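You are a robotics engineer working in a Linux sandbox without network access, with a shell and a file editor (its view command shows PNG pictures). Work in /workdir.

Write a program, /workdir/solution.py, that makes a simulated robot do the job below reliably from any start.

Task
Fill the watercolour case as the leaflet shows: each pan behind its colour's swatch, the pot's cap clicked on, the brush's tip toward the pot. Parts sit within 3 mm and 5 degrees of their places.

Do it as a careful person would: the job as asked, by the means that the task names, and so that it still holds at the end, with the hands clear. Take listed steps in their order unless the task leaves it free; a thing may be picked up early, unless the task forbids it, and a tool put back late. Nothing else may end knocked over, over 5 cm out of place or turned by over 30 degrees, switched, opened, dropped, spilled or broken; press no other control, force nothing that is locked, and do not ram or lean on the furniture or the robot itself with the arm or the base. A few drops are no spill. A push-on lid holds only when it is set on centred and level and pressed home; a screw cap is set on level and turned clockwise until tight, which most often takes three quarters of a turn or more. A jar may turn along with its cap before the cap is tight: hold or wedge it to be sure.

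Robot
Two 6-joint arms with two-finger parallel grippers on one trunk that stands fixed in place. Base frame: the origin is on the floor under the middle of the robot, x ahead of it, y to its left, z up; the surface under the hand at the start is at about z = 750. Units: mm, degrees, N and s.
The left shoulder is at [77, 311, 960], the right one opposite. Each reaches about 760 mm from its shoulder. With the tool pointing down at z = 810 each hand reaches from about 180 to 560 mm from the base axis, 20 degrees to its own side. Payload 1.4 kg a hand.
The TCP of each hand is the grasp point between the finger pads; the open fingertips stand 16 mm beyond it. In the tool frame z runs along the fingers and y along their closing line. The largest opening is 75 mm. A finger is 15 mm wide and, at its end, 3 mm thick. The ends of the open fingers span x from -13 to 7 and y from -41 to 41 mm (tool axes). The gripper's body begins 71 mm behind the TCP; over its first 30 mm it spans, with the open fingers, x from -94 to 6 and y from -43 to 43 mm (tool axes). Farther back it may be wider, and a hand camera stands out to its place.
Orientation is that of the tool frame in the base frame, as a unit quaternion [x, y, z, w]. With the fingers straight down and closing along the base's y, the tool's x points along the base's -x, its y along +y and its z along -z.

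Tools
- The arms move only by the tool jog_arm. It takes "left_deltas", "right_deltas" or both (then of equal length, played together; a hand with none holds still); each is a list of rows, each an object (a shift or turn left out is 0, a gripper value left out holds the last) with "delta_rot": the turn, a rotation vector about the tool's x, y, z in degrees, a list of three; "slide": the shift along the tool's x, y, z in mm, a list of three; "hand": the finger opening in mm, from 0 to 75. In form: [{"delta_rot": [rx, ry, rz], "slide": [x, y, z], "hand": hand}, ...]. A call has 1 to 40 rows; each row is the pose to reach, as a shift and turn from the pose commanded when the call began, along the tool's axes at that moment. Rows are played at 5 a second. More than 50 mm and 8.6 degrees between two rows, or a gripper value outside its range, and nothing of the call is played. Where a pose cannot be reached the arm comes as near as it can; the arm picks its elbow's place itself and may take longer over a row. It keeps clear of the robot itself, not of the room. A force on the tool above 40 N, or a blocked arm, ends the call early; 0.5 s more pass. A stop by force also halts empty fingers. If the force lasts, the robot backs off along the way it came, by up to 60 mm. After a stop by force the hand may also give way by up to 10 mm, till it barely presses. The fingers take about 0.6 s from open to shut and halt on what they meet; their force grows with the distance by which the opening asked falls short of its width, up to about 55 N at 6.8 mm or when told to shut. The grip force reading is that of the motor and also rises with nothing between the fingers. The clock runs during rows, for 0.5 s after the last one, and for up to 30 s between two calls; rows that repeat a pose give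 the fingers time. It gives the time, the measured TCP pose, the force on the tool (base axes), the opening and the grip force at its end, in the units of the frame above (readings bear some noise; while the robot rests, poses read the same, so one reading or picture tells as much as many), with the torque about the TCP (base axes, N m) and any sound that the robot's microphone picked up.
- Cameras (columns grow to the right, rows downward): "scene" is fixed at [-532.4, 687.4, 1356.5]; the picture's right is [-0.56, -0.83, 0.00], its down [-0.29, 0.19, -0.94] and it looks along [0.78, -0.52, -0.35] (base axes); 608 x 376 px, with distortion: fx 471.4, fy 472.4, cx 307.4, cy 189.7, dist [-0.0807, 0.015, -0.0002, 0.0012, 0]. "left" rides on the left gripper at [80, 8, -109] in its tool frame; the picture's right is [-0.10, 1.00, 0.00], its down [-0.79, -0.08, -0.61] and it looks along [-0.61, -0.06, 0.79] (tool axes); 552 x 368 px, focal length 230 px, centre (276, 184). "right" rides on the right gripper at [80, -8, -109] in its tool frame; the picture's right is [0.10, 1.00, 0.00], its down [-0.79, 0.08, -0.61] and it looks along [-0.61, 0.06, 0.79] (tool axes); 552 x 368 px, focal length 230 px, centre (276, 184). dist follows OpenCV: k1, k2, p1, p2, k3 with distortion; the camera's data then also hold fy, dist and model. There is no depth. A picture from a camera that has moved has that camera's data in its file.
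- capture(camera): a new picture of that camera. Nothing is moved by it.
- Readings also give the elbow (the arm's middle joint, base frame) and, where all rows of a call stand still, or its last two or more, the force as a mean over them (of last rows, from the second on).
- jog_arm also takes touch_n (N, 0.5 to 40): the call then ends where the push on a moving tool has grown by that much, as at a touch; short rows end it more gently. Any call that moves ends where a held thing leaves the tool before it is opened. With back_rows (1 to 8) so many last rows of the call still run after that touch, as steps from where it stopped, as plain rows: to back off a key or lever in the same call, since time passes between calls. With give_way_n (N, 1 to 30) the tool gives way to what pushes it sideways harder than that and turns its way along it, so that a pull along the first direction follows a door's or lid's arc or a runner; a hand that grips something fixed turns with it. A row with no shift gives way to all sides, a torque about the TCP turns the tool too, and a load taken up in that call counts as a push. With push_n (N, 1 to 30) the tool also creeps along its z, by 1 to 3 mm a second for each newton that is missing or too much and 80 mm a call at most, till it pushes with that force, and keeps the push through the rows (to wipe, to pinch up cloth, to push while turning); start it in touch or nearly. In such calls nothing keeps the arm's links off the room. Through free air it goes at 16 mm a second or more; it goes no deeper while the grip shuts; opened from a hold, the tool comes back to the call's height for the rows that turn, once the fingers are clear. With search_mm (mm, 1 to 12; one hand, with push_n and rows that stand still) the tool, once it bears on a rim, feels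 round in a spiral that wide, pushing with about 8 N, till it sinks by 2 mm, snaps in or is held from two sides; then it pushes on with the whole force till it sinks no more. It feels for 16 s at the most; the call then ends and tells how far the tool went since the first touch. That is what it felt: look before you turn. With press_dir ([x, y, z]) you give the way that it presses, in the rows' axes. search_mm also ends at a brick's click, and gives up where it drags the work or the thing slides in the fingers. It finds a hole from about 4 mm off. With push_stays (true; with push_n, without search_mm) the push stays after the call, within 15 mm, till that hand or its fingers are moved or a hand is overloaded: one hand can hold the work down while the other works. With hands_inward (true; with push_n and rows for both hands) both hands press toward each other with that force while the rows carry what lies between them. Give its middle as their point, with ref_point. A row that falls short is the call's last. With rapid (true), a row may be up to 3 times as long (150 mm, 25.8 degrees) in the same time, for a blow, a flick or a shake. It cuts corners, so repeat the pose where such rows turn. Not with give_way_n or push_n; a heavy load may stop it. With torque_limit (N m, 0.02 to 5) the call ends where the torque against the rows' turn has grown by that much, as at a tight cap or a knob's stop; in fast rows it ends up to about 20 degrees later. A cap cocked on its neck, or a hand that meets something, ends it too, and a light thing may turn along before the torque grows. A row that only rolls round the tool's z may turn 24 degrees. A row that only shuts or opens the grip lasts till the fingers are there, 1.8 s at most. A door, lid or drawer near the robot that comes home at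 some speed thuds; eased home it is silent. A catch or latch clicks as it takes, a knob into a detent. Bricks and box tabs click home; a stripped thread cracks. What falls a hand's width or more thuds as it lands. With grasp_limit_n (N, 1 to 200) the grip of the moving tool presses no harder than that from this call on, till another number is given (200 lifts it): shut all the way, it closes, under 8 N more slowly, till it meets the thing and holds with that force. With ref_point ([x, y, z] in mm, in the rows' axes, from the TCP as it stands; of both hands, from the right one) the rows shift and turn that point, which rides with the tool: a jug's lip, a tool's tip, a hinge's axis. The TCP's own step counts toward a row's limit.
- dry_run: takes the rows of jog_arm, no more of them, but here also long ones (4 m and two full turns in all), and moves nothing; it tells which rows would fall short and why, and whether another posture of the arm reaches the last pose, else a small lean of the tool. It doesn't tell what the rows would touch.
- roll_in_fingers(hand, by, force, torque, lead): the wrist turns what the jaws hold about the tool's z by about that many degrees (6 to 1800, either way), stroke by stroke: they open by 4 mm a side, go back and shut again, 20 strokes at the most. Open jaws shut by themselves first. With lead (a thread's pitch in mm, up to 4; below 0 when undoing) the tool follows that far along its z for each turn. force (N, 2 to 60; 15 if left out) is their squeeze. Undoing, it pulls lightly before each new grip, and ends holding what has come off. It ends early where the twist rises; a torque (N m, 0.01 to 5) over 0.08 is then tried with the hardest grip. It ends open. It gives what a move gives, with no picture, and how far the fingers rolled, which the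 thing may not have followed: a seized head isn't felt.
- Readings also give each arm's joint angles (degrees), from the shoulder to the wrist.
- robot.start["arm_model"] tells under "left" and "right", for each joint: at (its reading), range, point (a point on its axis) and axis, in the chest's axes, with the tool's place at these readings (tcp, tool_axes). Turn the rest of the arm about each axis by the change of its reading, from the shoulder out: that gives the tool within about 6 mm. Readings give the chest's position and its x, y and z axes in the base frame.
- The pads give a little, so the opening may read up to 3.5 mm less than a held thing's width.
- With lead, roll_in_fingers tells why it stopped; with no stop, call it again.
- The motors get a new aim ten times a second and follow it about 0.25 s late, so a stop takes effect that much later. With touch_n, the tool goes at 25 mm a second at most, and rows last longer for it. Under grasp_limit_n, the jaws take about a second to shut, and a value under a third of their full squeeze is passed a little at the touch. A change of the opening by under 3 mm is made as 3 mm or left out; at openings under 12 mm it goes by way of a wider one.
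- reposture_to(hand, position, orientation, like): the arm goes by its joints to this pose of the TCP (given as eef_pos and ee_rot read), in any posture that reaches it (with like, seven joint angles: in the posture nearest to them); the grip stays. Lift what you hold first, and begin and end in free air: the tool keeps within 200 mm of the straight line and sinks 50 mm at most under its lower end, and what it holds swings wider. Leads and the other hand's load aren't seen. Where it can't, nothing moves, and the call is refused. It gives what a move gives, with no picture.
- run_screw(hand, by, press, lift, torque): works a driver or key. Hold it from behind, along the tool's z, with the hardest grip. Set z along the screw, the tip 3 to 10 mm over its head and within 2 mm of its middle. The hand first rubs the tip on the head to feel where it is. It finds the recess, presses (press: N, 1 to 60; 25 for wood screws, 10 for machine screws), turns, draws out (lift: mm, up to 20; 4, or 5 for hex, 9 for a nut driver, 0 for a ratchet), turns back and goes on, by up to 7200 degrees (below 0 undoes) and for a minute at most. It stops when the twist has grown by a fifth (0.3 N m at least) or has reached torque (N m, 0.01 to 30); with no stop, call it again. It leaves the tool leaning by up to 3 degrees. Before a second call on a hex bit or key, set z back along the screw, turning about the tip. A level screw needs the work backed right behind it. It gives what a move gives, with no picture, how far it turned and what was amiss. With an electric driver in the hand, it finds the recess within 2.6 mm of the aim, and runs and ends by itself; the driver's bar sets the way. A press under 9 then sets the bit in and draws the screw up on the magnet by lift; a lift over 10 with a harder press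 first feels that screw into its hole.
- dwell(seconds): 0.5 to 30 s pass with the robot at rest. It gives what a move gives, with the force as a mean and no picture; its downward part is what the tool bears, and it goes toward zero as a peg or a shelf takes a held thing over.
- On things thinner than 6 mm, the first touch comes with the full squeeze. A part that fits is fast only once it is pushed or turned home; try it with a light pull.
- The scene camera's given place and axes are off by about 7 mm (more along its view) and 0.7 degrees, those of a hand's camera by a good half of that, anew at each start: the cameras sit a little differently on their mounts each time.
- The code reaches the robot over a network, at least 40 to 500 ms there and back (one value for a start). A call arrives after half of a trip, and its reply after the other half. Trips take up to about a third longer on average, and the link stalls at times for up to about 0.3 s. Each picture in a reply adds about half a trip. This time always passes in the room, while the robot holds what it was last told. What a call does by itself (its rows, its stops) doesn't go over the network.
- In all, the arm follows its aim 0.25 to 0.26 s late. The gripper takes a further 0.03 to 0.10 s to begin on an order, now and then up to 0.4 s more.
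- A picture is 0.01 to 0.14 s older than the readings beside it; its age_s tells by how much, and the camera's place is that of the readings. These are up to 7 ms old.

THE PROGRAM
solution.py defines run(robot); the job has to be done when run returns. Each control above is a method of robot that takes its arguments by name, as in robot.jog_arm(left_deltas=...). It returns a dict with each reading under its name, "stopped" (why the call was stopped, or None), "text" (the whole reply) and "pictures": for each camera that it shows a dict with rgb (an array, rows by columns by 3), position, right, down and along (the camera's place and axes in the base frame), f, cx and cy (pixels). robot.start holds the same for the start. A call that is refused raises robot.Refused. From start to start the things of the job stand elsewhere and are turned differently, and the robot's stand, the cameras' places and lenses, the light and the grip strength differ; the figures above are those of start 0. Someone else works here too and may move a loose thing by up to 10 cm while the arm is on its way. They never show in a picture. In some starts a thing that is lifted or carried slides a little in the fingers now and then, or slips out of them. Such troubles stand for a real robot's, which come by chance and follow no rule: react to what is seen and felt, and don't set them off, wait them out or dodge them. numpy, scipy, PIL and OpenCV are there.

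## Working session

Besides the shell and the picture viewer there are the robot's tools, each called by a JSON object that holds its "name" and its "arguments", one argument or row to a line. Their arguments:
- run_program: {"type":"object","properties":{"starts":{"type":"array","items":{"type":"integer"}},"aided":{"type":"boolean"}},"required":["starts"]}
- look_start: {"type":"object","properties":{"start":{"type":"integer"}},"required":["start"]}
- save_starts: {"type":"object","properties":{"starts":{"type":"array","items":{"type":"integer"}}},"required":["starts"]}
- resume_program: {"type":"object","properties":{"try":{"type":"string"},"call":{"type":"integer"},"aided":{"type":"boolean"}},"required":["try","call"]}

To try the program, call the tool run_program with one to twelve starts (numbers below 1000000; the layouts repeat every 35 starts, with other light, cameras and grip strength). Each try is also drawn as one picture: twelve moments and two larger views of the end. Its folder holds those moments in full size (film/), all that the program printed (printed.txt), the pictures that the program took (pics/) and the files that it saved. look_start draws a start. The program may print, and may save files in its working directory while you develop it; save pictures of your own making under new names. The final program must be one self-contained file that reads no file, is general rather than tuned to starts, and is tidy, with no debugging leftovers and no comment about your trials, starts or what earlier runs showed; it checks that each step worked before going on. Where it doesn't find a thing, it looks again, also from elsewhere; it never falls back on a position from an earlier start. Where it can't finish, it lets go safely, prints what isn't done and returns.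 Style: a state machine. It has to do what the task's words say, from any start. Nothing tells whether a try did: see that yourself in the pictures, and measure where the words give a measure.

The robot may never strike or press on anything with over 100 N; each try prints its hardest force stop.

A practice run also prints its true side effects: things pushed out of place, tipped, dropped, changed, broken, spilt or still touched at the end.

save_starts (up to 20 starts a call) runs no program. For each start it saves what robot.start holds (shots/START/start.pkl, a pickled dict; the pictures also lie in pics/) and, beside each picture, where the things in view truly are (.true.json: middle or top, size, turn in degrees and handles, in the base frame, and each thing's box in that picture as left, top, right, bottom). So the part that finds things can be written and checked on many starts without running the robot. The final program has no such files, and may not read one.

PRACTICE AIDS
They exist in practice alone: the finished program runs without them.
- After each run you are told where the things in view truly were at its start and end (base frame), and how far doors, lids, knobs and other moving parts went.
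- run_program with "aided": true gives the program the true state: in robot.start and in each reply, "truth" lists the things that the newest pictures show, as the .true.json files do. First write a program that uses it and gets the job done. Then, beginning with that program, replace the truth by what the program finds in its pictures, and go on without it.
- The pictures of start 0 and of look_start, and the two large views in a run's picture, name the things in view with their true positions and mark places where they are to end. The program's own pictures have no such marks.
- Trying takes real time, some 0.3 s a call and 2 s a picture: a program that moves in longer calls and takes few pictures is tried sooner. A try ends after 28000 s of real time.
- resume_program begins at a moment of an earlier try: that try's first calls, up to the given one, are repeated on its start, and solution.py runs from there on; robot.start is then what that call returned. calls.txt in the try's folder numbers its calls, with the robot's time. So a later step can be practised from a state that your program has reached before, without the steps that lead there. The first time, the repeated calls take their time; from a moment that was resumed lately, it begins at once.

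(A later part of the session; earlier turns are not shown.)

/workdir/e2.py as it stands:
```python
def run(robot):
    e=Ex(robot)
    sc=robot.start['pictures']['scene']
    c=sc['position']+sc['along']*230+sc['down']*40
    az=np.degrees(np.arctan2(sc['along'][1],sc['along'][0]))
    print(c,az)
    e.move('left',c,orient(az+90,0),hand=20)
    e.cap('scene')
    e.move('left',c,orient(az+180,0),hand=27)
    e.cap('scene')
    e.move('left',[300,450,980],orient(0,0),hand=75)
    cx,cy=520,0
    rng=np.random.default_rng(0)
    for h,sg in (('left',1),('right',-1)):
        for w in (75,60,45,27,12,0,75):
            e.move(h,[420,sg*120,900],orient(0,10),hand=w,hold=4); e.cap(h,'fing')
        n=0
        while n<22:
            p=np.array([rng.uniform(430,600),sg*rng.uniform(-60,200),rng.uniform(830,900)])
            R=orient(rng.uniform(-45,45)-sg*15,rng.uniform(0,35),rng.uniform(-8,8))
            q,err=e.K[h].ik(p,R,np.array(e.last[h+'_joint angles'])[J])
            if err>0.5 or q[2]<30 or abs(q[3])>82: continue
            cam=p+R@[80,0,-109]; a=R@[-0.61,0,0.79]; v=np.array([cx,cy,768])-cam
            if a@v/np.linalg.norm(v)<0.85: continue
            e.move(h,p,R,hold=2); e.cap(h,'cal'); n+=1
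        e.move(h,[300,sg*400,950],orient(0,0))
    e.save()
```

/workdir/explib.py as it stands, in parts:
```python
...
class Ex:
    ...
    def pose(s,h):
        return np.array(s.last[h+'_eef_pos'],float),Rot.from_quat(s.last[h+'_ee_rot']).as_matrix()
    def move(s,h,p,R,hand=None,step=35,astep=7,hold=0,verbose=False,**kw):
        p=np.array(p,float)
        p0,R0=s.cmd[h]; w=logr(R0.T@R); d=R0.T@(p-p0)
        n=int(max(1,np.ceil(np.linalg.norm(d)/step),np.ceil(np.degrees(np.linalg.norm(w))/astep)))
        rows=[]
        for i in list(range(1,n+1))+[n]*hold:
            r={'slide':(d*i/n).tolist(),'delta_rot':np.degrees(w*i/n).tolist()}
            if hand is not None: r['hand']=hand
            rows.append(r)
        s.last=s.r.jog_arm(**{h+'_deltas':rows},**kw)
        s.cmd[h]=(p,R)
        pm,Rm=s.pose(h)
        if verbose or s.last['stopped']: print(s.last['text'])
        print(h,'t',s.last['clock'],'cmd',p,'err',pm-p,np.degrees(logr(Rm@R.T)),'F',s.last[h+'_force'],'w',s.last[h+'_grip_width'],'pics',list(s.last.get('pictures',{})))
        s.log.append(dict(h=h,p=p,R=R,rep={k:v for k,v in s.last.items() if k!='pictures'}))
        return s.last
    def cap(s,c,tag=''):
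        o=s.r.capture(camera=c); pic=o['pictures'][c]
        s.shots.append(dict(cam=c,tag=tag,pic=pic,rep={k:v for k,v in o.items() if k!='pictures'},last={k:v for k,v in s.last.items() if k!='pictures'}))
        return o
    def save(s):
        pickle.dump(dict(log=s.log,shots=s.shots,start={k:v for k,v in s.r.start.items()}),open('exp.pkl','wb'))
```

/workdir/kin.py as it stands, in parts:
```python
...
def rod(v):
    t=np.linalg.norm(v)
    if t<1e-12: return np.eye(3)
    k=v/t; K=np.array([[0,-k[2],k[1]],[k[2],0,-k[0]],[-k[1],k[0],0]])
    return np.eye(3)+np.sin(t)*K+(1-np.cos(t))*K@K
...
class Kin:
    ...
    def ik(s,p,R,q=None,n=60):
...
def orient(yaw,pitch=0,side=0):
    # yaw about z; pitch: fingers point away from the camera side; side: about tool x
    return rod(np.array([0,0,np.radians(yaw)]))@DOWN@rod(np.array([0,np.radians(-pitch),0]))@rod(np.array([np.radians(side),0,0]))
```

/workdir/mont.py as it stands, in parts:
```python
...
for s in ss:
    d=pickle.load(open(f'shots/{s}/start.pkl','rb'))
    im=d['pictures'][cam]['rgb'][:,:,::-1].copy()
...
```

{"name": "run_program", "arguments": {
  "starts": [8]
}}

```text
start 8: the program ran to its end; ended at 164 s after 123 calls; force stops 0; side effects: none; picture: runs/005_start8/film.png
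truly, at the start (base frame, mm): yellow paint pan middle [520.0, -195.0, 769.0], turned -93.0 degrees; beige paint pan middle [450.0, 246.0, 769.0], turned -163.0 degrees; orange paint pan middle [440.0, -329.0, 769.0], turned -87.0 degrees; red paint pan middle [520.0, 329.0, 769.0], turned -83.0 degrees; pink paint pan middle [432.0, 185.0, 769.0], turned 75.0 degrees; purple paint pan middle [504.0, -269.0, 769.0], turned -37.0 degrees; blue paint pan middle [520.0, 262.0, 769.0], turned -94.0 degrees; teal paint pan middle [520.0, -329.0, 769.0], turned -92.0 degrees; green paint pan middle [440.0, -195.0, 769.0], turned -88.0 degrees; brown paint pan middle [503.0, 191.0, 769.0], turned 179.0 degrees; grey paint pan middle [440.0, -262.0, 769.0], turned -98.0 degrees; black paint pan middle [440.0, 329.0, 769.0], turned -99.0 degrees; water pot middle [610.0, -215.0, 782.0], turned -90.0 degrees; mop brush middle [620.0, 257.0, 778.0], turned 54.0 degrees; pot cap middle [610.0, -300.0, 767.0], turned -90.0 degrees; blue t-shirt middle [392.0, 791.0, 760.0], its own corners (two of the hem, then the upper outer ends) [[192.0, 942.0, 752.0], [215.0, 630.0, 752.0], [505.0, 579.0, 754.0], [489.0, 964.0, 751.0]], the middle of its top edge [500.0, 791.0, 752.0], 56% lying open
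truly, at the end (base frame, mm): yellow paint pan middle [520.0, -195.0, 769.0], turned -93.0 degrees; orange paint pan middle [440.0, -329.0, 769.0], turned -87.0 degrees; red paint pan middle [520.0, 329.0, 769.0], turned -83.0 degrees; teal paint pan middle [520.0, -329.0, 769.0], turned -92.0 degrees; green paint pan middle [440.0, -195.0, 769.0], turned -88.0 degrees; grey paint pan middle [440.0, -262.0, 769.0], turned -98.0 degrees; mop brush middle [620.0, 257.0, 778.0], turned 54.0 degrees; pot cap middle [610.0, -300.0, 767.0], turned -90.0 degrees; blue t-shirt middle [392.0, 791.0, 760.0], its own corners (two of the hem, then the upper outer ends) [[192.0, 942.0, 752.0], [215.0, 630.0, 752.0], [505.0, 579.0, 754.0], [489.0, 964.0, 751.0]], the middle of its top edge [500.0, 791.0, 752.0], 56% lying open
109.4 cmd [432.06 -65.58 842.79] err [-0.66  1.28 -1.69] [0.08 0.14 0.1 ] F [1.8, 2.2, -0.3] w 74.5 pics []
right t 111.8 cmd [454.31  56.43 860.37] err [-0.81  1.37  0.23] [-0.01 -0.29  0.35] F [-4.5, -2.6, 0.1] w 74.5 pics []
right t 114.7 cmd [ 477.75 -129.98  869.77] err [ 0.65 -0.32 -0.57] [-0.2  -0.13 -0.32] F [3.7, 1.2, 1.1] w 74.5 pics []
right t 118.1 cmd [482.11  -0.16 875.55] err [-0.11  1.66  0.25] [0.13 0.17 0.48] F [-2.7, -3.0, -1.1] w 74.5 pics []
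right t 120.2 cmd [450.72  40.13 867.4 ] err [-0.12  1.27 -0.4 ] [0.03 0.09 0.36] F [1.5, 1.4, 0.7] w 74.5 pics []
right t 122.6 cmd [493.68 -63.03 845.16] err [ 0.32  0.63 -0.66] [-0.06 -0.41  0.01] F [-5.7, -3.7, -0.9] w 74.5 pics []
right t 125.7 cmd [444.41 -91.29 881.51] err [-0.61  0.19 -1.51] [-0.4   0.22 -0.2 ] F [2.0, 1.1, -0.1] w 74.5 pics []
right t 128.4 cmd [444.24 -23.99 894.93] err [-1.14 -0.01 -0.73] [ 0.18 -0.13  0.33] F [0.1, 0.6, 0.4] w 74.5 pics []
right t 130.8 cmd [ 431.05 -127.5   877.36] err [-0.65 -0.3  -0.66] [ 0.01  0.1  -0.17] F [1.4, -0.5, 0.4] w 74.5 pics []
right t 133.9 cmd [ 449.6  -113.99  830.46] err [0.   1.09 0.14] [-0.09  0.04  0.19] F [-2.2, -1.0, -0.2] w 74.5 pics []
right t 136.1 cmd [450.22 -51.01 873.65] err [-0.02  1.01  0.05] [ 0.12  0.14 -0.07] F [3.4, 2.6, 0.6] w 74.5 pics []
right t 138.6 cmd [ 454.45 -134.71  876.81] err [-0.05  0.01  0.89] [-0.03 -0.08 -0.26] F [0.9, -0.9, 0.4] w 74.5 pics []
right t 141.0 cmd [483.76 -37.94 864.59] err [-1.96  0.34 -0.29] [0.01 0.34 0.29] F [-0.7, -0.8, -1.3] w 74.5 pics []
right t 143.1 cmd [494.75  -3.33 850.61] err [-0.65  0.73  0.99] [ 0.06 -0.17  0.17] F [-0.7, -1.2, -0.9] w 74.5 pics []
right t 145.9 cmd [456.09   1.33 861.75] err [0.11 0.57 0.45] [-0.12 -0.05 -0.25] F [-3.6, -2.0, 0.0] w 74.5 pics []
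right t 148.9 cmd [ 451.15 -100.22  848.98] err [-0.85  0.72  0.42] [ 0.15 -0.16  0.28] F [-0.9, 0.3, 0.5] w 74.5 pics []
right t 151.4 cmd [ 461.05 -143.34  849.02] err [-1.05 -0.06 -2.32] [-0.5  -0.16 -0.35] F [2.6, 0.8, 0.2] w 74.5 pics []
right t 154.0 cmd [ 472.04 -140.88  883.02] err [-1.34  0.88 -0.12] [ 0.15 -0.2  -0.12] F [-2.3, -2.0, 0.0] w 74.5 pics []
right t 157.1 cmd [ 444.2  -111.08  880.16] err [-0.2  -0.12 -0.96] [-0.21  0.11  0.41] F [4.0, 0.4, 0.0] w 74.5 pics []
right t 159.8 cmd [460.84 -62.11 899.45] err [-0.64  1.01  0.55] [ 0.14 -0.01  0.44] F [-3.5, -1.8, -1.2] w 74.5 pics []
right t 163.4 cmd [ 300. -400.  950.] err [ 0.3  0.4 -1. ] [-0.23  0.   -0.23] F [2.2, 0.3, -0.1] w 74.5 pics []
```

```bash
cd /workdir; ls runs/005_start8/pics/*scene.png; python3 - <<'E'
import cv2,glob,numpy as np
f=sorted(glob.glob('runs/005_start8/pics/*scene.png'))[1:]
ims=[cv2.resize((255*(cv2.imread(a)[0:330,120:500]/255.)**0.6).astype('u1'),None,fx=2.4,fy=2.4,interpolation=cv2.INTER_CUBIC) for a in f]
cv2.imwrite('tmp/a.png',np.hstack(ims))
E
```

```text
runs/005_start8/pics/000_scene.png
runs/005_start8/pics/002_scene.png
runs/005_start8/pics/004_scene.png
```

View /workdir/tmp/a.png

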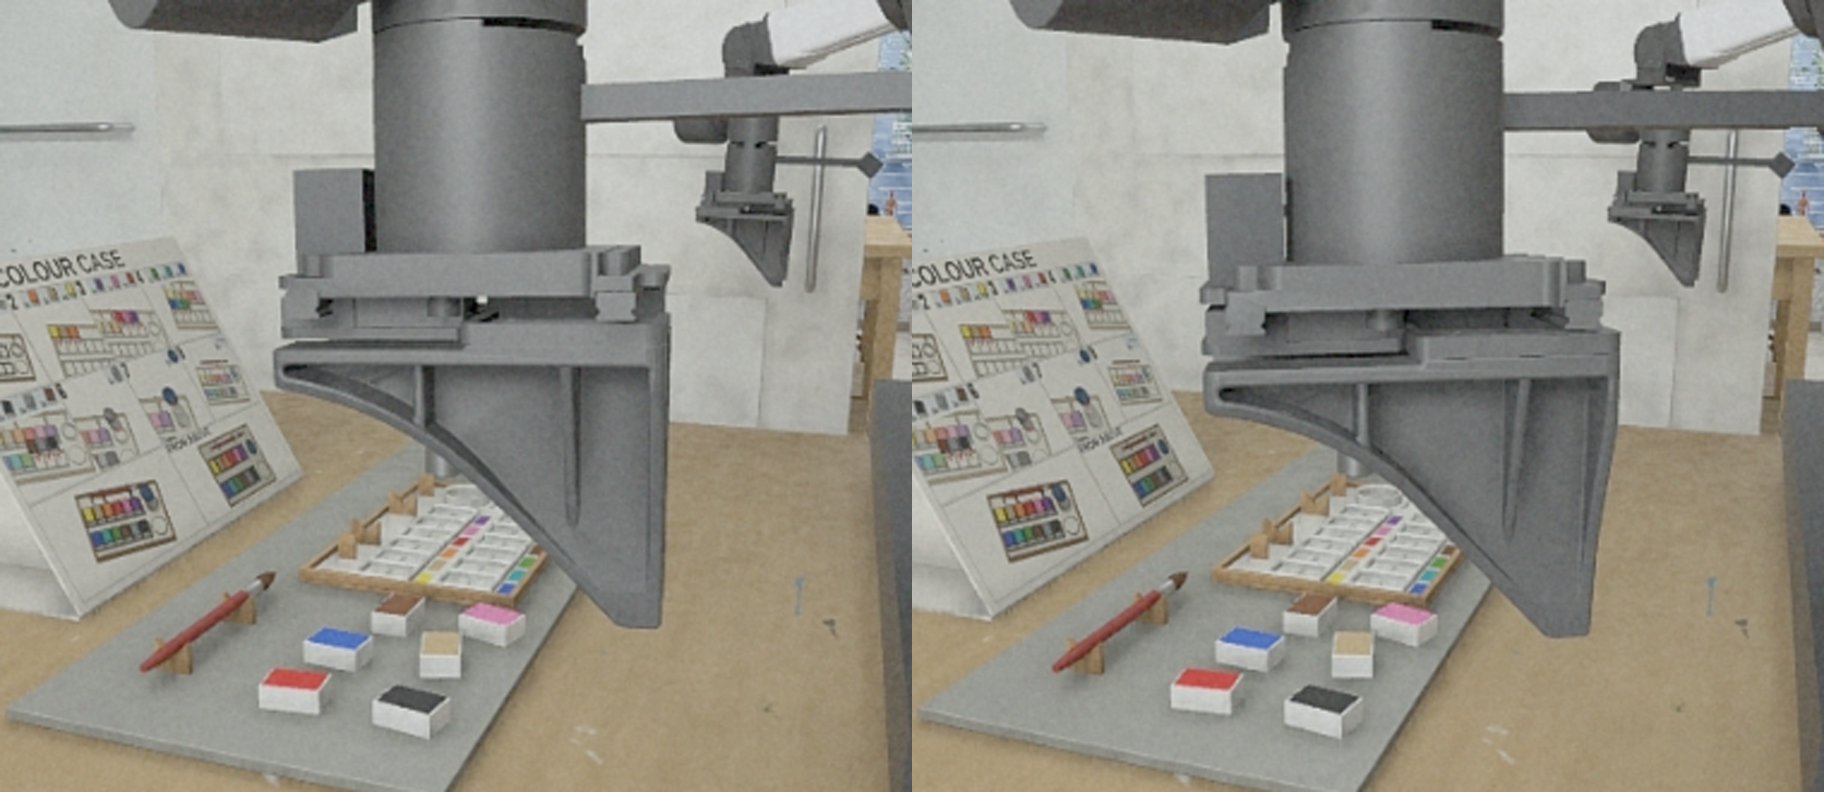

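```bash
cd /workdir; python3 - <<'E'
import cv2,pickle,numpy as np
d=pickle.load(open('runs/005_start8/exp.pkl','rb'))
S=[s for s in d['shots'] if s['tag']=='fing']
print([(s['cam'],s['last'][s['cam']+'_grip_width'],s['last'][s['cam']+'_gripper_force']) for s in S])
ims=[cv2.resize((255*(S[k]['pic']['rgb'][130:368,80:470,::-1]/255.)**0.6).astype('u1'),None,fx=2.2,fy=2.2,interpolation=cv2.INTER_CUBIC) for k in (0,3,7,12)]
cv2.imwrite('tmp/a.png',np.vstack([np.hstack(ims[:2]),np.hstack(ims[2:])]))
E
```

```text
[('left', 74.5, 0.1), ('left', 59.5, 0.1), ('left', 44.5, 0.0), ('left', 26.5, 0.2), ('left', 11.6, 0.1), ('left', 0.0, 40.1), ('left', 75.1, 0.1), ('right', 75.1, 0.0), ('right', 59.8, 0.0), ('right', 44.9, 0.1), ('right', 26.9, 0.1), ('right', 11.9, 0.1), ('right', 0.0, 40.1), ('right', 74.5, 0.1)]
```

View /workdir/tmp/a.png

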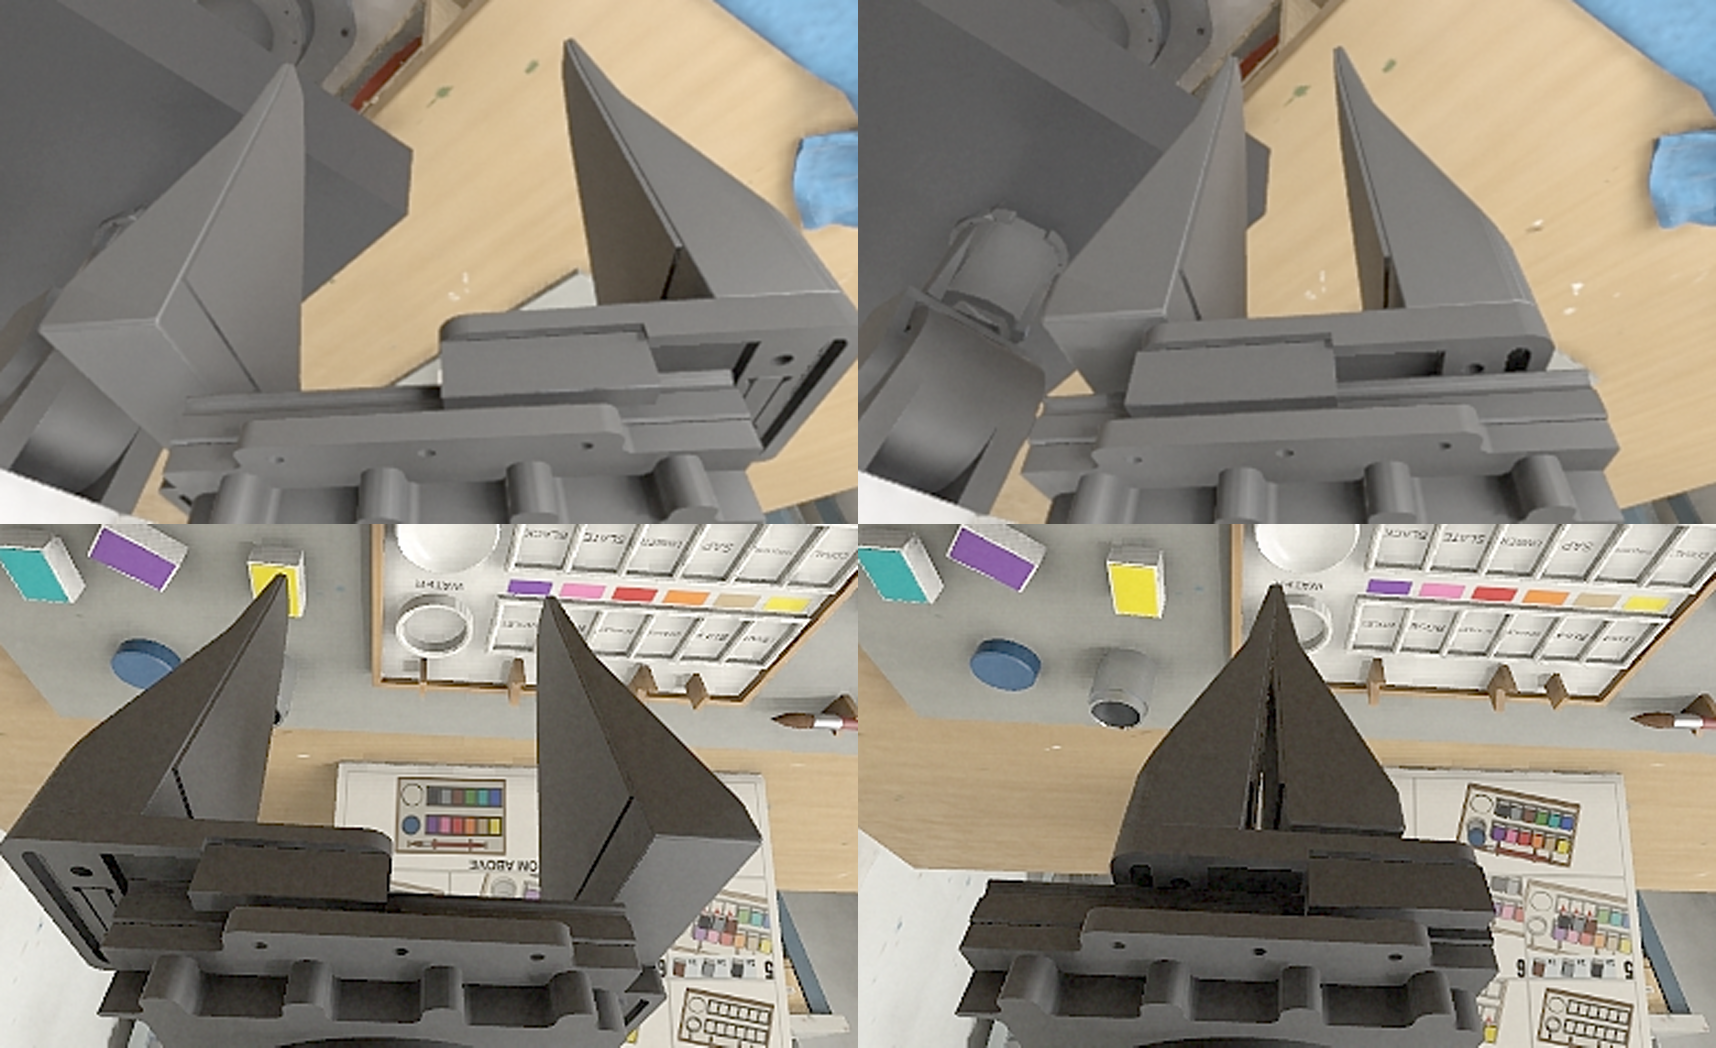

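```bash
cd /workdir; python3 - <<'E'
s=open('explib.py').read()
s=s.replace("""        pm,Rm=s.pose(h)
""","""        pm,Rm=s.pose(h)
        if s.last['stopped'] or 'out of reach' in s.last['text']: s.cmd[h]=(pm,Rm); print('RESYNC',s.last['stopped'])
""").replace("        print(h,'t'","        if verbose is not None: print(h,'t'").replace("verbose=False","verbose=None")
open('explib.py','w').write(s)
E
cat > e3.py <<'E'
def run(robot):
    e=Ex(robot)
    T={t['name']:t for t in robot.start['truth']} if isinstance(robot.start['truth'],list) else {t['name']:t for t in robot.start['truth']['things']}
    b=T['mop brush']['centre']; cx,cy=b[0]-100,b[1]-257
    rng=np.random.default_rng(int(robot.start['left_eef_pos'][0]*10))
    for h,sg in (('left',1),('right',-1)):
        for w in (75,50,27,0,75):
            e.move(h,[380,cy+sg*150,900],orient(0,10),hand=w,hold=4); e.cap(h,'fing')
        n=0
        while n<20:
            p=np.array([cx+rng.uniform(-130,90),cy+sg*rng.uniform(-60,230),rng.uniform(830,900)])
            R=orient(rng.uniform(-65,65)-sg*15,rng.uniform(0,35),rng.uniform(-8,8))
            q,err=e.K[h].ik(p,R,np.array(e.last[h+'_joint angles'])[J])
            if err>0.5 or q[2]<30 or abs(q[3])>82 or abs(q[5])>105: continue
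            cam=p+R@[80,0,-109]; a=R@[-0.61,0,0.79]; v=np.array([cx-30,cy+20,768])-cam
            if a@v/np.linalg.norm(v)<0.8 or (R@[0.79,0,0.61])@v<-10: continue
            e.move(h,p,R,hold=2); e.cap(h,'cal'); n+=1
        if h=='left':
            p=np.array([cx+10,cy+80,830.]); R=orient(0,32)
            e.move(h,p+[-20,20,20],R); e.move(h,p,R,hold=2); e.cap(h,'step')
            for ax in range(3):
                for st in (1,1,1,-1,-1,-1,-1,1):
                    p=p+np.eye(3)[ax]*st
                    e.move(h,p,R,hold=2); e.cap(h,'step')
            e.move(h,p+[-50,0,60],R)
        e.move(h,[300,sg*400,950],orient(0,0))
    e.save()
E
cat kin.py explib.py e3.py > solution.py
```

```text
(no output)
```

{"name": "run_program", "arguments": {
  "starts": [0,4,22],
  "aided": true
}}

```text
start 0: the program ran to its end; ended at 157 s after 154 calls; force stops 0; side effects: none; picture: runs/006_start0/film.png
truly, at the start (base frame, mm): yellow paint pan middle [520.0, -245.0, 769.0], turned -93.0 degrees; beige paint pan middle [440.0, 212.0, 769.0], turned -89.0 degrees; orange paint pan middle [440.0, -379.0, 769.0], turned -87.0 degrees; red paint pan middle [507.0, 270.0, 769.0], turned 134.0 degrees; pink paint pan middle [422.0, 150.0, 769.0], turned 41.0 degrees; purple paint pan middle [520.0, -312.0, 769.0], turned -82.0 degrees; blue paint pan middle [520.0, 212.0, 769.0], turned -94.0 degrees; teal paint pan middle [520.0, -379.0, 769.0], turned -92.0 degrees; green paint pan middle [440.0, -245.0, 769.0], turned -88.0 degrees; brown paint pan middle [520.0, 145.0, 769.0], turned -84.0 degrees; grey paint pan middle [440.0, -312.0, 769.0], turned -98.0 degrees; black paint pan middle [440.0, 279.0, 769.0], turned -99.0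 degrees; water pot middle [610.0, -265.0, 782.0], turned -90.0 degrees; mop brush middle [620.0, 207.0, 778.0], turned 54.0 degrees; pot cap middle [610.0, -350.0, 767.0], turned -90.0 degrees; blue t-shirt middle [392.0, 741.0, 760.0], its own corners (two of the hem, then the upper outer ends) [[192.0, 892.0, 752.0], [215.0, 580.0, 752.0], [505.0, 529.0, 754.0], [489.0, 914.0, 751.0]], the middle of its top edge [500.0, 741.0, 752.0], 56% lying open
truly, at the end (base frame, mm): yellow paint pan middle [520.0, -245.0, 769.0], turned -93.0 degrees; beige paint pan middle [440.0, 212.0, 769.0], turned -89.0 degrees; orange paint pan middle [440.0, -379.0, 769.0], turned -87.0 degrees; red paint pan middle [507.0, 270.0, 769.0], turned 134.0 degrees; purple paint pan middle [520.0, -312.0, 769.0], turned -82.0 degrees; blue paint pan middle [520.0, 212.0, 769.0], turned -94.0 degrees; teal paint pan middle [520.0, -379.0, 769.0], turned -92.0 degrees; green paint pan middle [440.0, -245.0, 769.0], turned -88.0 degrees; brown paint pan middle [520.0, 145.0, 769.0], turned -84.0 degrees; grey paint pan middle [440.0, -312.0, 769.0], turned -98.0 degrees; black paint pan middle [440.0, 279.0, 769.0], turned -99.0 degrees; water pot middle [610.0, -265.0, 782.0], turned -90.0 degrees; mop brush middle [620.0, 207.0, 778.0], turned 54.0 degrees; pot cap middle [610.0, -350.0, 767.0], turned -90.0 degrees; blue t-shirt middle [392.0, 741.0, 760.0], its own corners (two of the hem, then the upper outer ends) [[192.0, 892.0, 752.0], [215.0, 580.0, 752.0], [505.0, 529.0, 754.0], [489.0, 914.0, 751.0]], the middle of its top edge [500.0, 741.0, 752.0], 56% lying open; watercolour case middle [520.0, -50.0, 775.0], turned -90.0 degrees

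start 4: the program ran to its end; ended at 169 s after 154 calls; force stops 0; side effects: none; picture: runs/006_start4/film.png
truly, at the start (base frame, mm): yellow paint pan middle [506.0, -145.0, 769.0], turned -3.0 degrees; beige paint pan middle [440.0, 312.0, 769.0], turned -89.0 degrees; orange paint pan middle [440.0, -279.0, 769.0], turned -87.0 degrees; red paint pan middle [520.0, 379.0, 769.0], turned -83.0 degrees; pink paint pan middle [440.0, 245.0, 769.0], turned -100.0 degrees; purple paint pan middle [520.0, -212.0, 769.0], turned -82.0 degrees; blue paint pan middle [520.0, 312.0, 769.0], turned -94.0 degrees; teal paint pan middle [520.0, -279.0, 769.0], turned -92.0 degrees; green paint pan middle [453.0, -129.0, 769.0], turned 76.0 degrees; grey paint pan middle [440.0, -212.0, 769.0], turned -98.0 degrees; black paint pan middle [440.0, 379.0, 769.0], turned -99.0 degrees; water pot middle [610.0, -165.0, 782.0], turned -90.0 degrees; mop brush middle [620.0, 307.0, 778.0], turned 54.0 degrees; pot cap middle [610.0, -250.0, 767.0], turned -90.0 degrees; purple sea sketch middle [306.0, -375.0, 619.0], turned -90.0 degrees; blue t-shirt middle [392.0, 841.0, 760.0], its own corners (two of the hem, then the upper outer ends) [[192.0, 992.0, 752.0], [215.0, 680.0, 752.0], [505.0, 629.0, 754.0], [489.0, 1014.0, 751.0]], the middle of its top edge [500.0, 841.0, 752.0], 56% lying open
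truly, at the end (base frame, mm): yellow paint pan middle [506.0, -145.0, 769.0], turned -3.0 degrees; beige paint pan middle [440.0, 312.0, 769.0], turned -89.0 degrees; orange paint pan middle [440.0, -279.0, 769.0], turned -87.0 degrees; red paint pan middle [520.0, 379.0, 769.0], turned -83.0 degrees; pink paint pan middle [440.0, 245.0, 769.0], turned -100.0 degrees; purple paint pan middle [520.0, -212.0, 769.0], turned -82.0 degrees; blue paint pan middle [520.0, 312.0, 769.0], turned -94.0 degrees; teal paint pan middle [520.0, -279.0, 769.0], turned -92.0 degrees; green paint pan middle [453.0, -129.0, 769.0], turned 76.0 degrees; brown paint pan middle [520.0, 245.0, 769.0], turned -84.0 degrees; grey paint pan middle [440.0, -212.0, 769.0], turned -98.0 degrees; black paint pan middle [440.0, 379.0, 769.0], turned -99.0 degrees; water pot middle [610.0, -165.0, 782.0], turned -90.0 degrees; mop brush middle [620.0, 307.0, 778.0], turned 54.0 degrees; pot cap middle [610.0, -250.0, 767.0], turned -90.0 degrees; purple sea sketch middle [306.0, -375.0, 619.0], turned -90.0 degrees

start 22: the program ran to its end; ended at 161 s after 154 calls; force stops 0; side effects: none; picture: runs/006_start22/film.png
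truly, at the start (base frame, mm): yellow paint pan middle [570.0, -245.0, 769.0], turned -93.0 degrees; beige paint pan middle [490.0, 212.0, 769.0], turned -89.0 degrees; orange paint pan middle [488.0, -364.0, 769.0], turned -55.0 degrees; red paint pan middle [570.0, 279.0, 769.0], turned -83.0 degrees; pink paint pan middle [490.0, 145.0, 769.0], turned -100.0 degrees; purple paint pan middle [570.0, -312.0, 769.0], turned -82.0 degrees; blue paint pan middle [575.0, 224.0, 769.0], turned -116.0 degrees; teal paint pan middle [570.0, -379.0, 769.0], turned -92.0 degrees; green paint pan middle [497.0, -225.0, 769.0], turned -81.0 degrees; brown paint pan middle [570.0, 145.0, 769.0], turned -84.0 degrees; grey paint pan middle [490.0, -312.0, 769.0], turned -98.0 degrees; black paint pan middle [490.0, 279.0, 769.0], turned -99.0 degrees; water pot middle [660.0, -265.0, 782.0], turned -90.0 degrees; mop brush middle [670.0, 207.0, 778.0], turned 53.0 degrees; pot cap middle [660.0, -350.0, 767.0], turned -90.0 degrees; blue t-shirt middle [442.0, 741.0, 760.0], its own corners (two of the hem, then the upper outer ends) [[242.0, 892.0, 752.0], [265.0, 580.0, 752.0], [555.0, 529.0, 754.0], [539.0, 914.0, 751.0]], the middle of its top edge [550.0, 741.0, 752.0], 56% lying open
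truly, at the end (base frame, mm): yellow paint pan middle [570.0, -245.0, 769.0], turned -93.0 degrees; beige paint pan middle [490.0, 212.0, 769.0], turned -89.0 degrees; orange paint pan middle [488.0, -364.0, 769.0], turned -55.0 degrees; red paint pan middle [570.0, 279.0, 769.0], turned -83.0 degrees; pink paint pan middle [490.0, 145.0, 769.0], turned -100.0 degrees; purple paint pan middle [570.0, -312.0, 769.0], turned -82.0 degrees; blue paint pan middle [575.0, 224.0, 769.0], turned -116.0 degrees; teal paint pan middle [570.0, -379.0, 769.0], turned -92.0 degrees; green paint pan middle [497.0, -225.0, 769.0], turned -81.0 degrees; brown paint pan middle [570.0, 145.0, 769.0], turned -84.0 degrees; grey paint pan middle [490.0, -312.0, 769.0], turned -98.0 degrees; black paint pan middle [490.0, 279.0, 769.0], turned -99.0 degrees; water pot middle [660.0, -265.0, 782.0], turned -90.0 degrees; mop brush middle [670.0, 207.0, 778.0], turned 53.0 degrees; pot cap middle [660.0, -350.0, 767.0], turned -90.0 degrees; sliding lid middle [387.0, -307.0, 586.0], turned -90.0 degrees
```

```bash
ls /workdir/runs
```

```text
002_start1
004_start0
005_start8
006_start0
006_start22
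006_start4
```

```bash
cd /workdir; cat > fing0.py <<'E'
import pickle,cv2,numpy as np,glob
from kin import *
from scipy.optimize import least_squares
np.set_printoptions(precision=2,suppress=True,linewidth=200)
def mount(h):
    s=1 if h=='left' else -1
    a=np.array([-0.6095,-0.0598*s,0.7905]); a/=np.linalg.norm(a)
    r=np.array([-0.0977*s,0.9952,0]); r-=a*(a@r); r/=np.linalg.norm(r)
    return np.array([80,8.*s,-108.8]),np.array([r,np.cross(a,r),a]).T
data=[]  # (group,h,w,rgb)
g=0
for run in ['006_start0','006_start4','006_start22']:
    d=pickle.load(open(f'runs/{run}/exp.pkl','rb'))
    for h in ['left','right']:
        for s in d['shots']:
            if s['tag']=='fing' and s['cam']==h and s['last'][h+'_grip_width']>5: data.append((g,h,s['last'][h+'_grip_width'],s['pic']['rgb']))
        g+=1
for s in range(40):
    d=pickle.load(open(f'shots/{s}/start.pkl','rb'))
    for h in ['left','right']:
        data.append((g,h,d[h+'_grip_width'],d['pictures'][h]['rgb'])); g+=1
pickle.dump(data,open('tmp/fingdata.pkl','wb'))
if __name__=='__main__':
    # back-project on the plane x=6 with nominal mount
    ims=[]
    for k in (4,6):
        g,h,w,rgb=data[k]; p,R=mount(h); sc=6
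        Z,Y=np.meshgrid(np.arange(25,-70,-1/sc),np.arange(-70,70,1/sc),indexing='ij')
        v=(np.stack([Z*0+6,Y,Z],-1)-p)@R
        im=cv2.remap(rgb[:,:,::-1],(229.9*v[...,0]/v[...,2]+275.5).astype('f'),(229.9*v[...,1]/v[...,2]+183.5).astype('f'),cv2.INTER_CUBIC)
        im=(255*(im/255.)**0.6).astype('u1')
        for z in range(-60,21,10): cv2.putText(im,str(z),(0,(25-z)*sc+4),0,0.4,(0,0,255)); cv2.line(im,(28,(25-z)*sc),(840,(25-z)*sc),(0,0,255))
        for y in range(-60,70,10): cv2.putText(im,str(y),((y+70)*sc-8,12),0,0.4,(0,0,255)); cv2.line(im,((y+70)*sc,14),((y+70)*sc,570),(0,0,255))
        ims.append(im); print(h,w)
    cv2.imwrite('tmp/a.png',np.hstack(ims))
E
python3 fing0.py
```

```text
right 75.1
right 27.0
```

View /workdir/tmp/a.png

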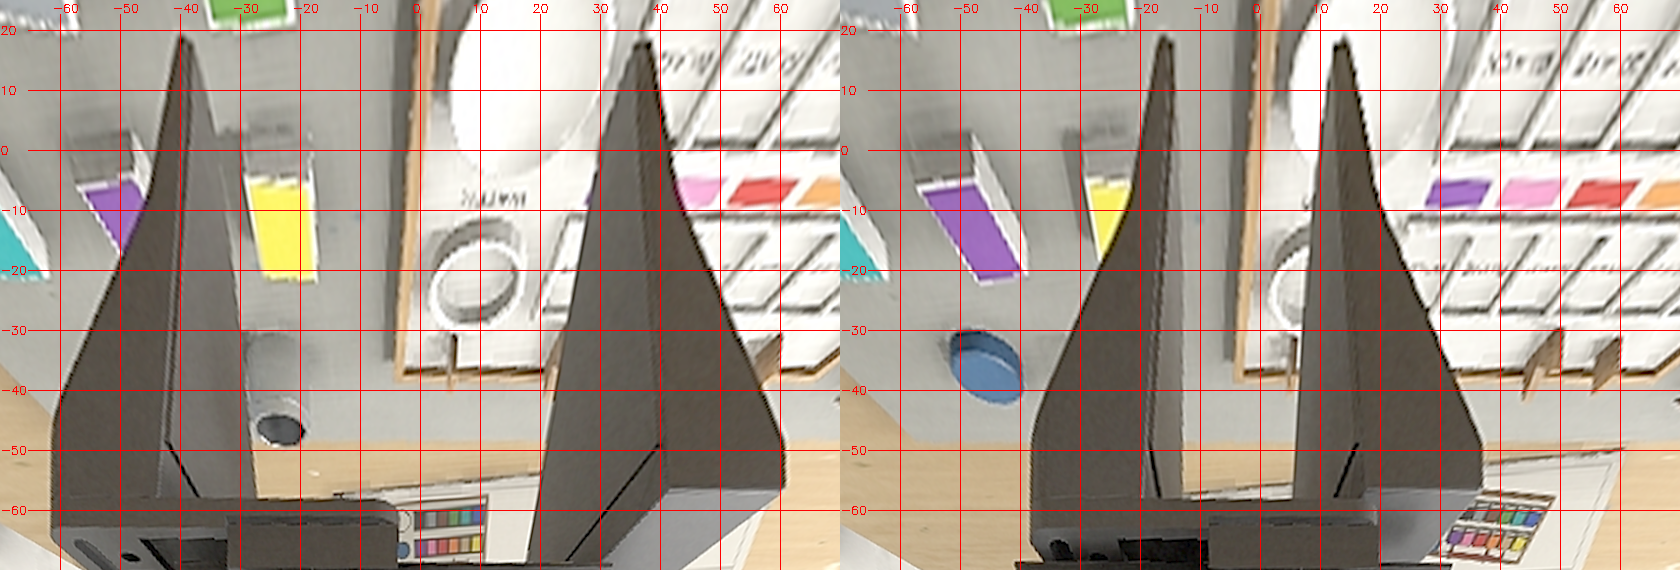

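```bash
cd /workdir; cat > vis0.py <<'E'
import numpy as np, cv2
from kin import *
F=229.9; C=np.array([275.5,183.5])
def proj(V): return F*V[...,:2]/V[...,2:3]+C
def prep(rgb): return cv2.GaussianBlur(rgb.astype(np.float32),(0,0),0.6)
def seek(img,uv,n,hint,reach,gmin=6):
    """offset along n of the best edge, and its strength"""
    s=np.arange(-reach-1,reach+1.01,0.5)
    t=np.stack([-n[:,1],n[:,0]],1)
    prof=0
    for k in (-1,0,1):
        q=(uv+k*t)[:,None]+s[None,:,None]*n[:,None]
        prof=prof+cv2.remap(img,q.astype(np.float32),None,cv2.INTER_LINEAR,borderMode=cv2.BORDER_REPLICATE)/3
    g=prof[:,2:]-prof[:,:-2]; s=s[1:-1]
    G=np.where(np.any(hint!=0,1)[:,None],np.einsum('nsc,nc->ns',g,hint),np.linalg.norm(g,axis=2))
    mid=G[:,1:-1]
    peak=(mid>=G[:,:-2])&(mid>G[:,2:])&(mid>gmin)
    sc=np.where(peak,np.sqrt(np.abs(mid))*np.exp(-0.5*(s[1:-1]/reach)**2),0)
    j=sc.argmax(1); i=np.arange(len(j))
    a,b,c=G[i,j],G[i,j+1],G[i,j+2]
    off=s[j+1]+0.25*(a-c)/np.minimum(a-2*b+c,-1e-6)
    ok=sc[i,j]>0
    return np.where(ok,off,0),np.where(ok,b,0)
def normals(V,T,O):
    uv=proj(V); t=proj(V+0.1*T)-uv; t/=np.linalg.norm(t,axis=1)[:,None]+1e-12
    n=np.stack([-t[:,1],t[:,0]],1)
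    return uv,n*np.where(np.sum((proj(V+0.1*O)-uv)*n,1)<0,-1,1)[:,None]
E
cat > fing1.py <<'E'
from vis0 import *
from fing0 import mount,data
import pickle
from scipy.optimize import least_squares
from scipy.sparse import lil_matrix
ZK=np.array([16,2,-12,-22,-42.]); XK=np.array([-5,-25,-45,-60.])
g0=np.r_[6,16, 2.5,4.5,6.8,11,21.5, 16,-6,-27,-39, 0.0,0.04]
def model(g,w):
    xe,zt=g[:2]; P=[];T=[];O=[]
    for s in (1,-1):
        zk=ZK+zt-16
        out=np.c_[zk*0+xe,s*(w/2+g[2:7]),zk]
        fl=np.c_[XK,s*(w/2+g[11]+g[12]*(zt-g[7:11])),g[7:11]]
        tip=np.array([[xe,s*(w/2+g[2]/2-0.3),zt],[xe,s*(w/2+g[2]/2+0.3),zt]])
        for L,o,n in ((out,[0,s,0],6),(fl,[0,-s,0],6),(tip,[0,0,1],3)):
            for a,b in zip(L[:-1],L[1:]):
                for u in (np.arange(n)+0.5)/n:
                    P.append(a+(b-a)*u);T.append((b-a)/np.linalg.norm(b-a));O.append(o)
    return np.array(P),np.array(T),np.array(O,float)
ng=data[-1][0]+1
X=np.zeros((ng,7)); g=g0.copy()
imgs=[prep(d[3]) for d in data]
def tocam(h,x):
    p,R=mount(h); return p+x[:3],R@rod(np.radians(x[3:6]))
SIG=np.array([3,3,3,.3,.3,.3,.3])
def fit1(k,x,reaches):
    _,h,w,_=data[k]; P,T,O=model(g,w)
    for r in reaches:
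        p,R=tocam(h,x); uv,n=normals((P-p)@R,T@R,O@R)
        off,st=seek(imgs[k],uv,n,np.ones((len(P),3))/3**.5,r,12); ok=st>0
        tgt=uv+n*off[:,None]
        def f(x):
            p,R=tocam(h,x); return np.r_[((np.sum((proj((P-p)@R)-tgt)*n,1)+x[6])/0.4)[ok],x/SIG]
        x=least_squares(f,x,loss='soft_l1',max_nfev=15).x
    return x,(tgt,n,ok)
for it in range(4):
    obs=[]
    for k in range(len(data)):
        x,o=fit1(k,X[data[k][0]].copy(),(16,12,6,3) if it==0 else (3,2)); obs.append(o); X[data[k][0]]=x
    def res(z):
        g=z[:len(g0)]; XX=z[len(g0):].reshape(-1,7); r=[]; cache={}
        for (gi,h,w,_),(tgt,n,ok) in zip(data,obs):
            w=round(w,1)
            if w not in cache: cache[w]=model(g,w)[0]
            p,R=tocam(h,XX[gi]); r.append(((np.sum((proj((cache[w]-p)@R)-tgt)*n,1)+XX[gi,6])/0.4)[ok])
        return np.r_[np.concatenate(r),(XX/SIG).ravel(),(g-g0)/np.r_[2,2,[3]*9,1,.05]]
    z=np.r_[g,X.ravel()]
    for _ in range(3):
        r=res(z); Jm=np.zeros((len(r),len(z)))
        for j in range(len(g0)): d=z.copy(); d[j]+=1e-4; Jm[:,j]=(res(d)-r)/1e-4
        own=np.r_[np.concatenate([[d[0]]*o[2].sum() for d,o in zip(data,obs)]),np.repeat(np.arange(ng),7),[-1]*len(g0)].astype(int)
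        for j in range(7):
            d=z.copy(); d[len(g0)+j::7]+=1e-4; c=(res(d)-r)/1e-4; m=own>=0
            Jm[np.where(m)[0],len(g0)+own[m]*7+j]=c[m]
        W=1/(1+(r/1.5)**2); W[-ng*7-len(g0):]=1
        z-=np.linalg.solve(Jm.T@(Jm*W[:,None]),Jm.T@(W*r))
    g=z[:len(g0)]; X=z[len(g0):].reshape(-1,7)
    print(g,np.median(abs(r))*0.4,X.mean(0),X.std(0))
print(X[:6])
for k in range(24): print(data[k][:3],fit1(k,X[data[k][0]]*0,(16,12,6,3,2))[0])
pickle.dump((g,X),open('tmp/fing.pkl','wb'))
E
export OMP_NUM_THREADS=1; time timeout 500 python3 fing1.py
```

```text
[  6.03  15.53   2.76   5.13   7.83  12.15  20.24  14.3   -5.25 -28.54 -44.15  -0.43   0.05] 0.09378940813955013 [-0.15 -0.02  0.1   0.08  0.01  0.01 -0.04] [3.63 2.33 4.35 0.2  0.17 0.23 0.12]
[  5.06  15.48   2.74   5.16   7.85  12.2   20.51  15.17  -4.03 -27.59 -43.89  -0.39   0.05] 0.0891179302567422 [-1.08 -0.02  0.06  0.07  0.01  0.01 -0.05] [3.62 2.36 4.34 0.2  0.17 0.23 0.12]
[  4.7   15.46   2.75   5.16   7.86  12.2   20.53  15.58  -3.44 -27.28 -43.73  -0.32   0.05] 0.08715864287396727 [-1.42 -0.03  0.05  0.06  0.01  0.01 -0.05] [3.62 2.34 4.35 0.2  0.17 0.23 0.12]
[  4.51  15.46   2.75   5.16   7.86  12.21  20.54  15.74  -3.13 -27.04 -43.59  -0.29   0.05] 0.08719005283936578 [-1.6  -0.03  0.04  0.06  0.01  0.01 -0.05] [3.63 2.34 4.35 0.2  0.17 0.23 0.11]
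[[ 2.59  0.17 -5.48 -0.21  0.4   0.53 -0.02]
 [-1.22  1.07 -6.17  0.48 -0.01 -0.1   0.1 ]
 [-2.63 -3.91 -1.03 -0.11  0.14 -0.19 -0.02]
 [-3.31 -0.05  4.84  0.02 -0.21 -0.06 -0.19]
 [-7.46  0.83  6.94  0.14 -0.15 -0.15 -0.3 ]
 [-0.33  2.38  4.43 -0.2  -0.37  0.23  0.06]]
(0, 'left', 75.1) [ 2.59  0.55 -5.71 -0.18  0.27  0.57 -0.01]
(0, 'left', 49.9) [ 2.41  0.53 -5.21 -0.23  0.26  0.54 -0.04]
(0, 'left', 27.0) [ 2.58  0.13 -5.57 -0.15  0.4   0.49 -0.02]
(0, 'left', 74.8) [ 2.4   0.51 -5.49 -0.16  0.28  0.57 -0.03]
(1, 'right', 75.1) [-1.2   0.89 -6.17  0.47  0.05 -0.13  0.1 ]
(1, 'right', 49.9) [-1.02  1.22 -6.13  0.32 -0.08 -0.08  0.01]
(1, 'right', 27.0) [-1.26  1.13 -5.68  0.42 -0.02 -0.06  0.1 ]
(1, 'right', 75.1) [-1.24  0.94 -6.15  0.49  0.03 -0.14  0.11]
(2, 'left', 74.9) [-2.76 -3.66 -1.03 -0.09  0.05 -0.17 -0.06]
(2, 'left', 50.2) [-2.23 -3.76 -1.63 -0.14  0.09 -0.15 -0.02]
(2, 'left', 27.0) [-2.25 -3.91 -1.32 -0.18  0.16 -0.14  0.  ]
(2, 'left', 74.9) [-2.79 -3.68 -1.1  -0.07  0.05 -0.2  -0.07]
(3, 'right', 74.9) [-3.6  -0.51  4.78  0.11 -0.02 -0.09 -0.18]
(3, 'right', 50.2) [-2.7   0.04  4.11 -0.09 -0.27 -0.02 -0.27]
(3, 'right', 27.0) [-2.55  0.14  4.02 -0.17 -0.32  0.03 -0.25]
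(3, 'right', 74.9) [-3.56 -0.34  4.95  0.11 -0.09 -0.09 -0.12]
(4, 'left', 75.0) [-7.33  0.7   7.04  0.06 -0.1  -0.14 -0.27]
(4, 'left', 49.9) [-7.38  0.37  6.96  0.12  0.04 -0.24 -0.32]
(4, 'left', 26.9) [-7.3   0.64  6.53  0.2  -0.05 -0.22 -0.28]
(4, 'left', 75.0) [-7.34  0.68  6.85  0.09 -0.1  -0.18 -0.33]
(5, 'right', 75.0) [-0.3   1.97  4.35 -0.23 -0.22  0.16  0.04]
(5, 'right', 49.9) [-0.52  2.32  4.53 -0.16 -0.35  0.18  0.01]
(5, 'right', 26.9) [-0.55  2.18  4.69 -0.16 -0.27  0.19  0.11]
(5, 'right', 74.8) [-0.44  1.97  4.31 -0.14 -0.22  0.16  0.06]
real	0m15.101s
user	0m14.125s
sys	0m0.920s
```

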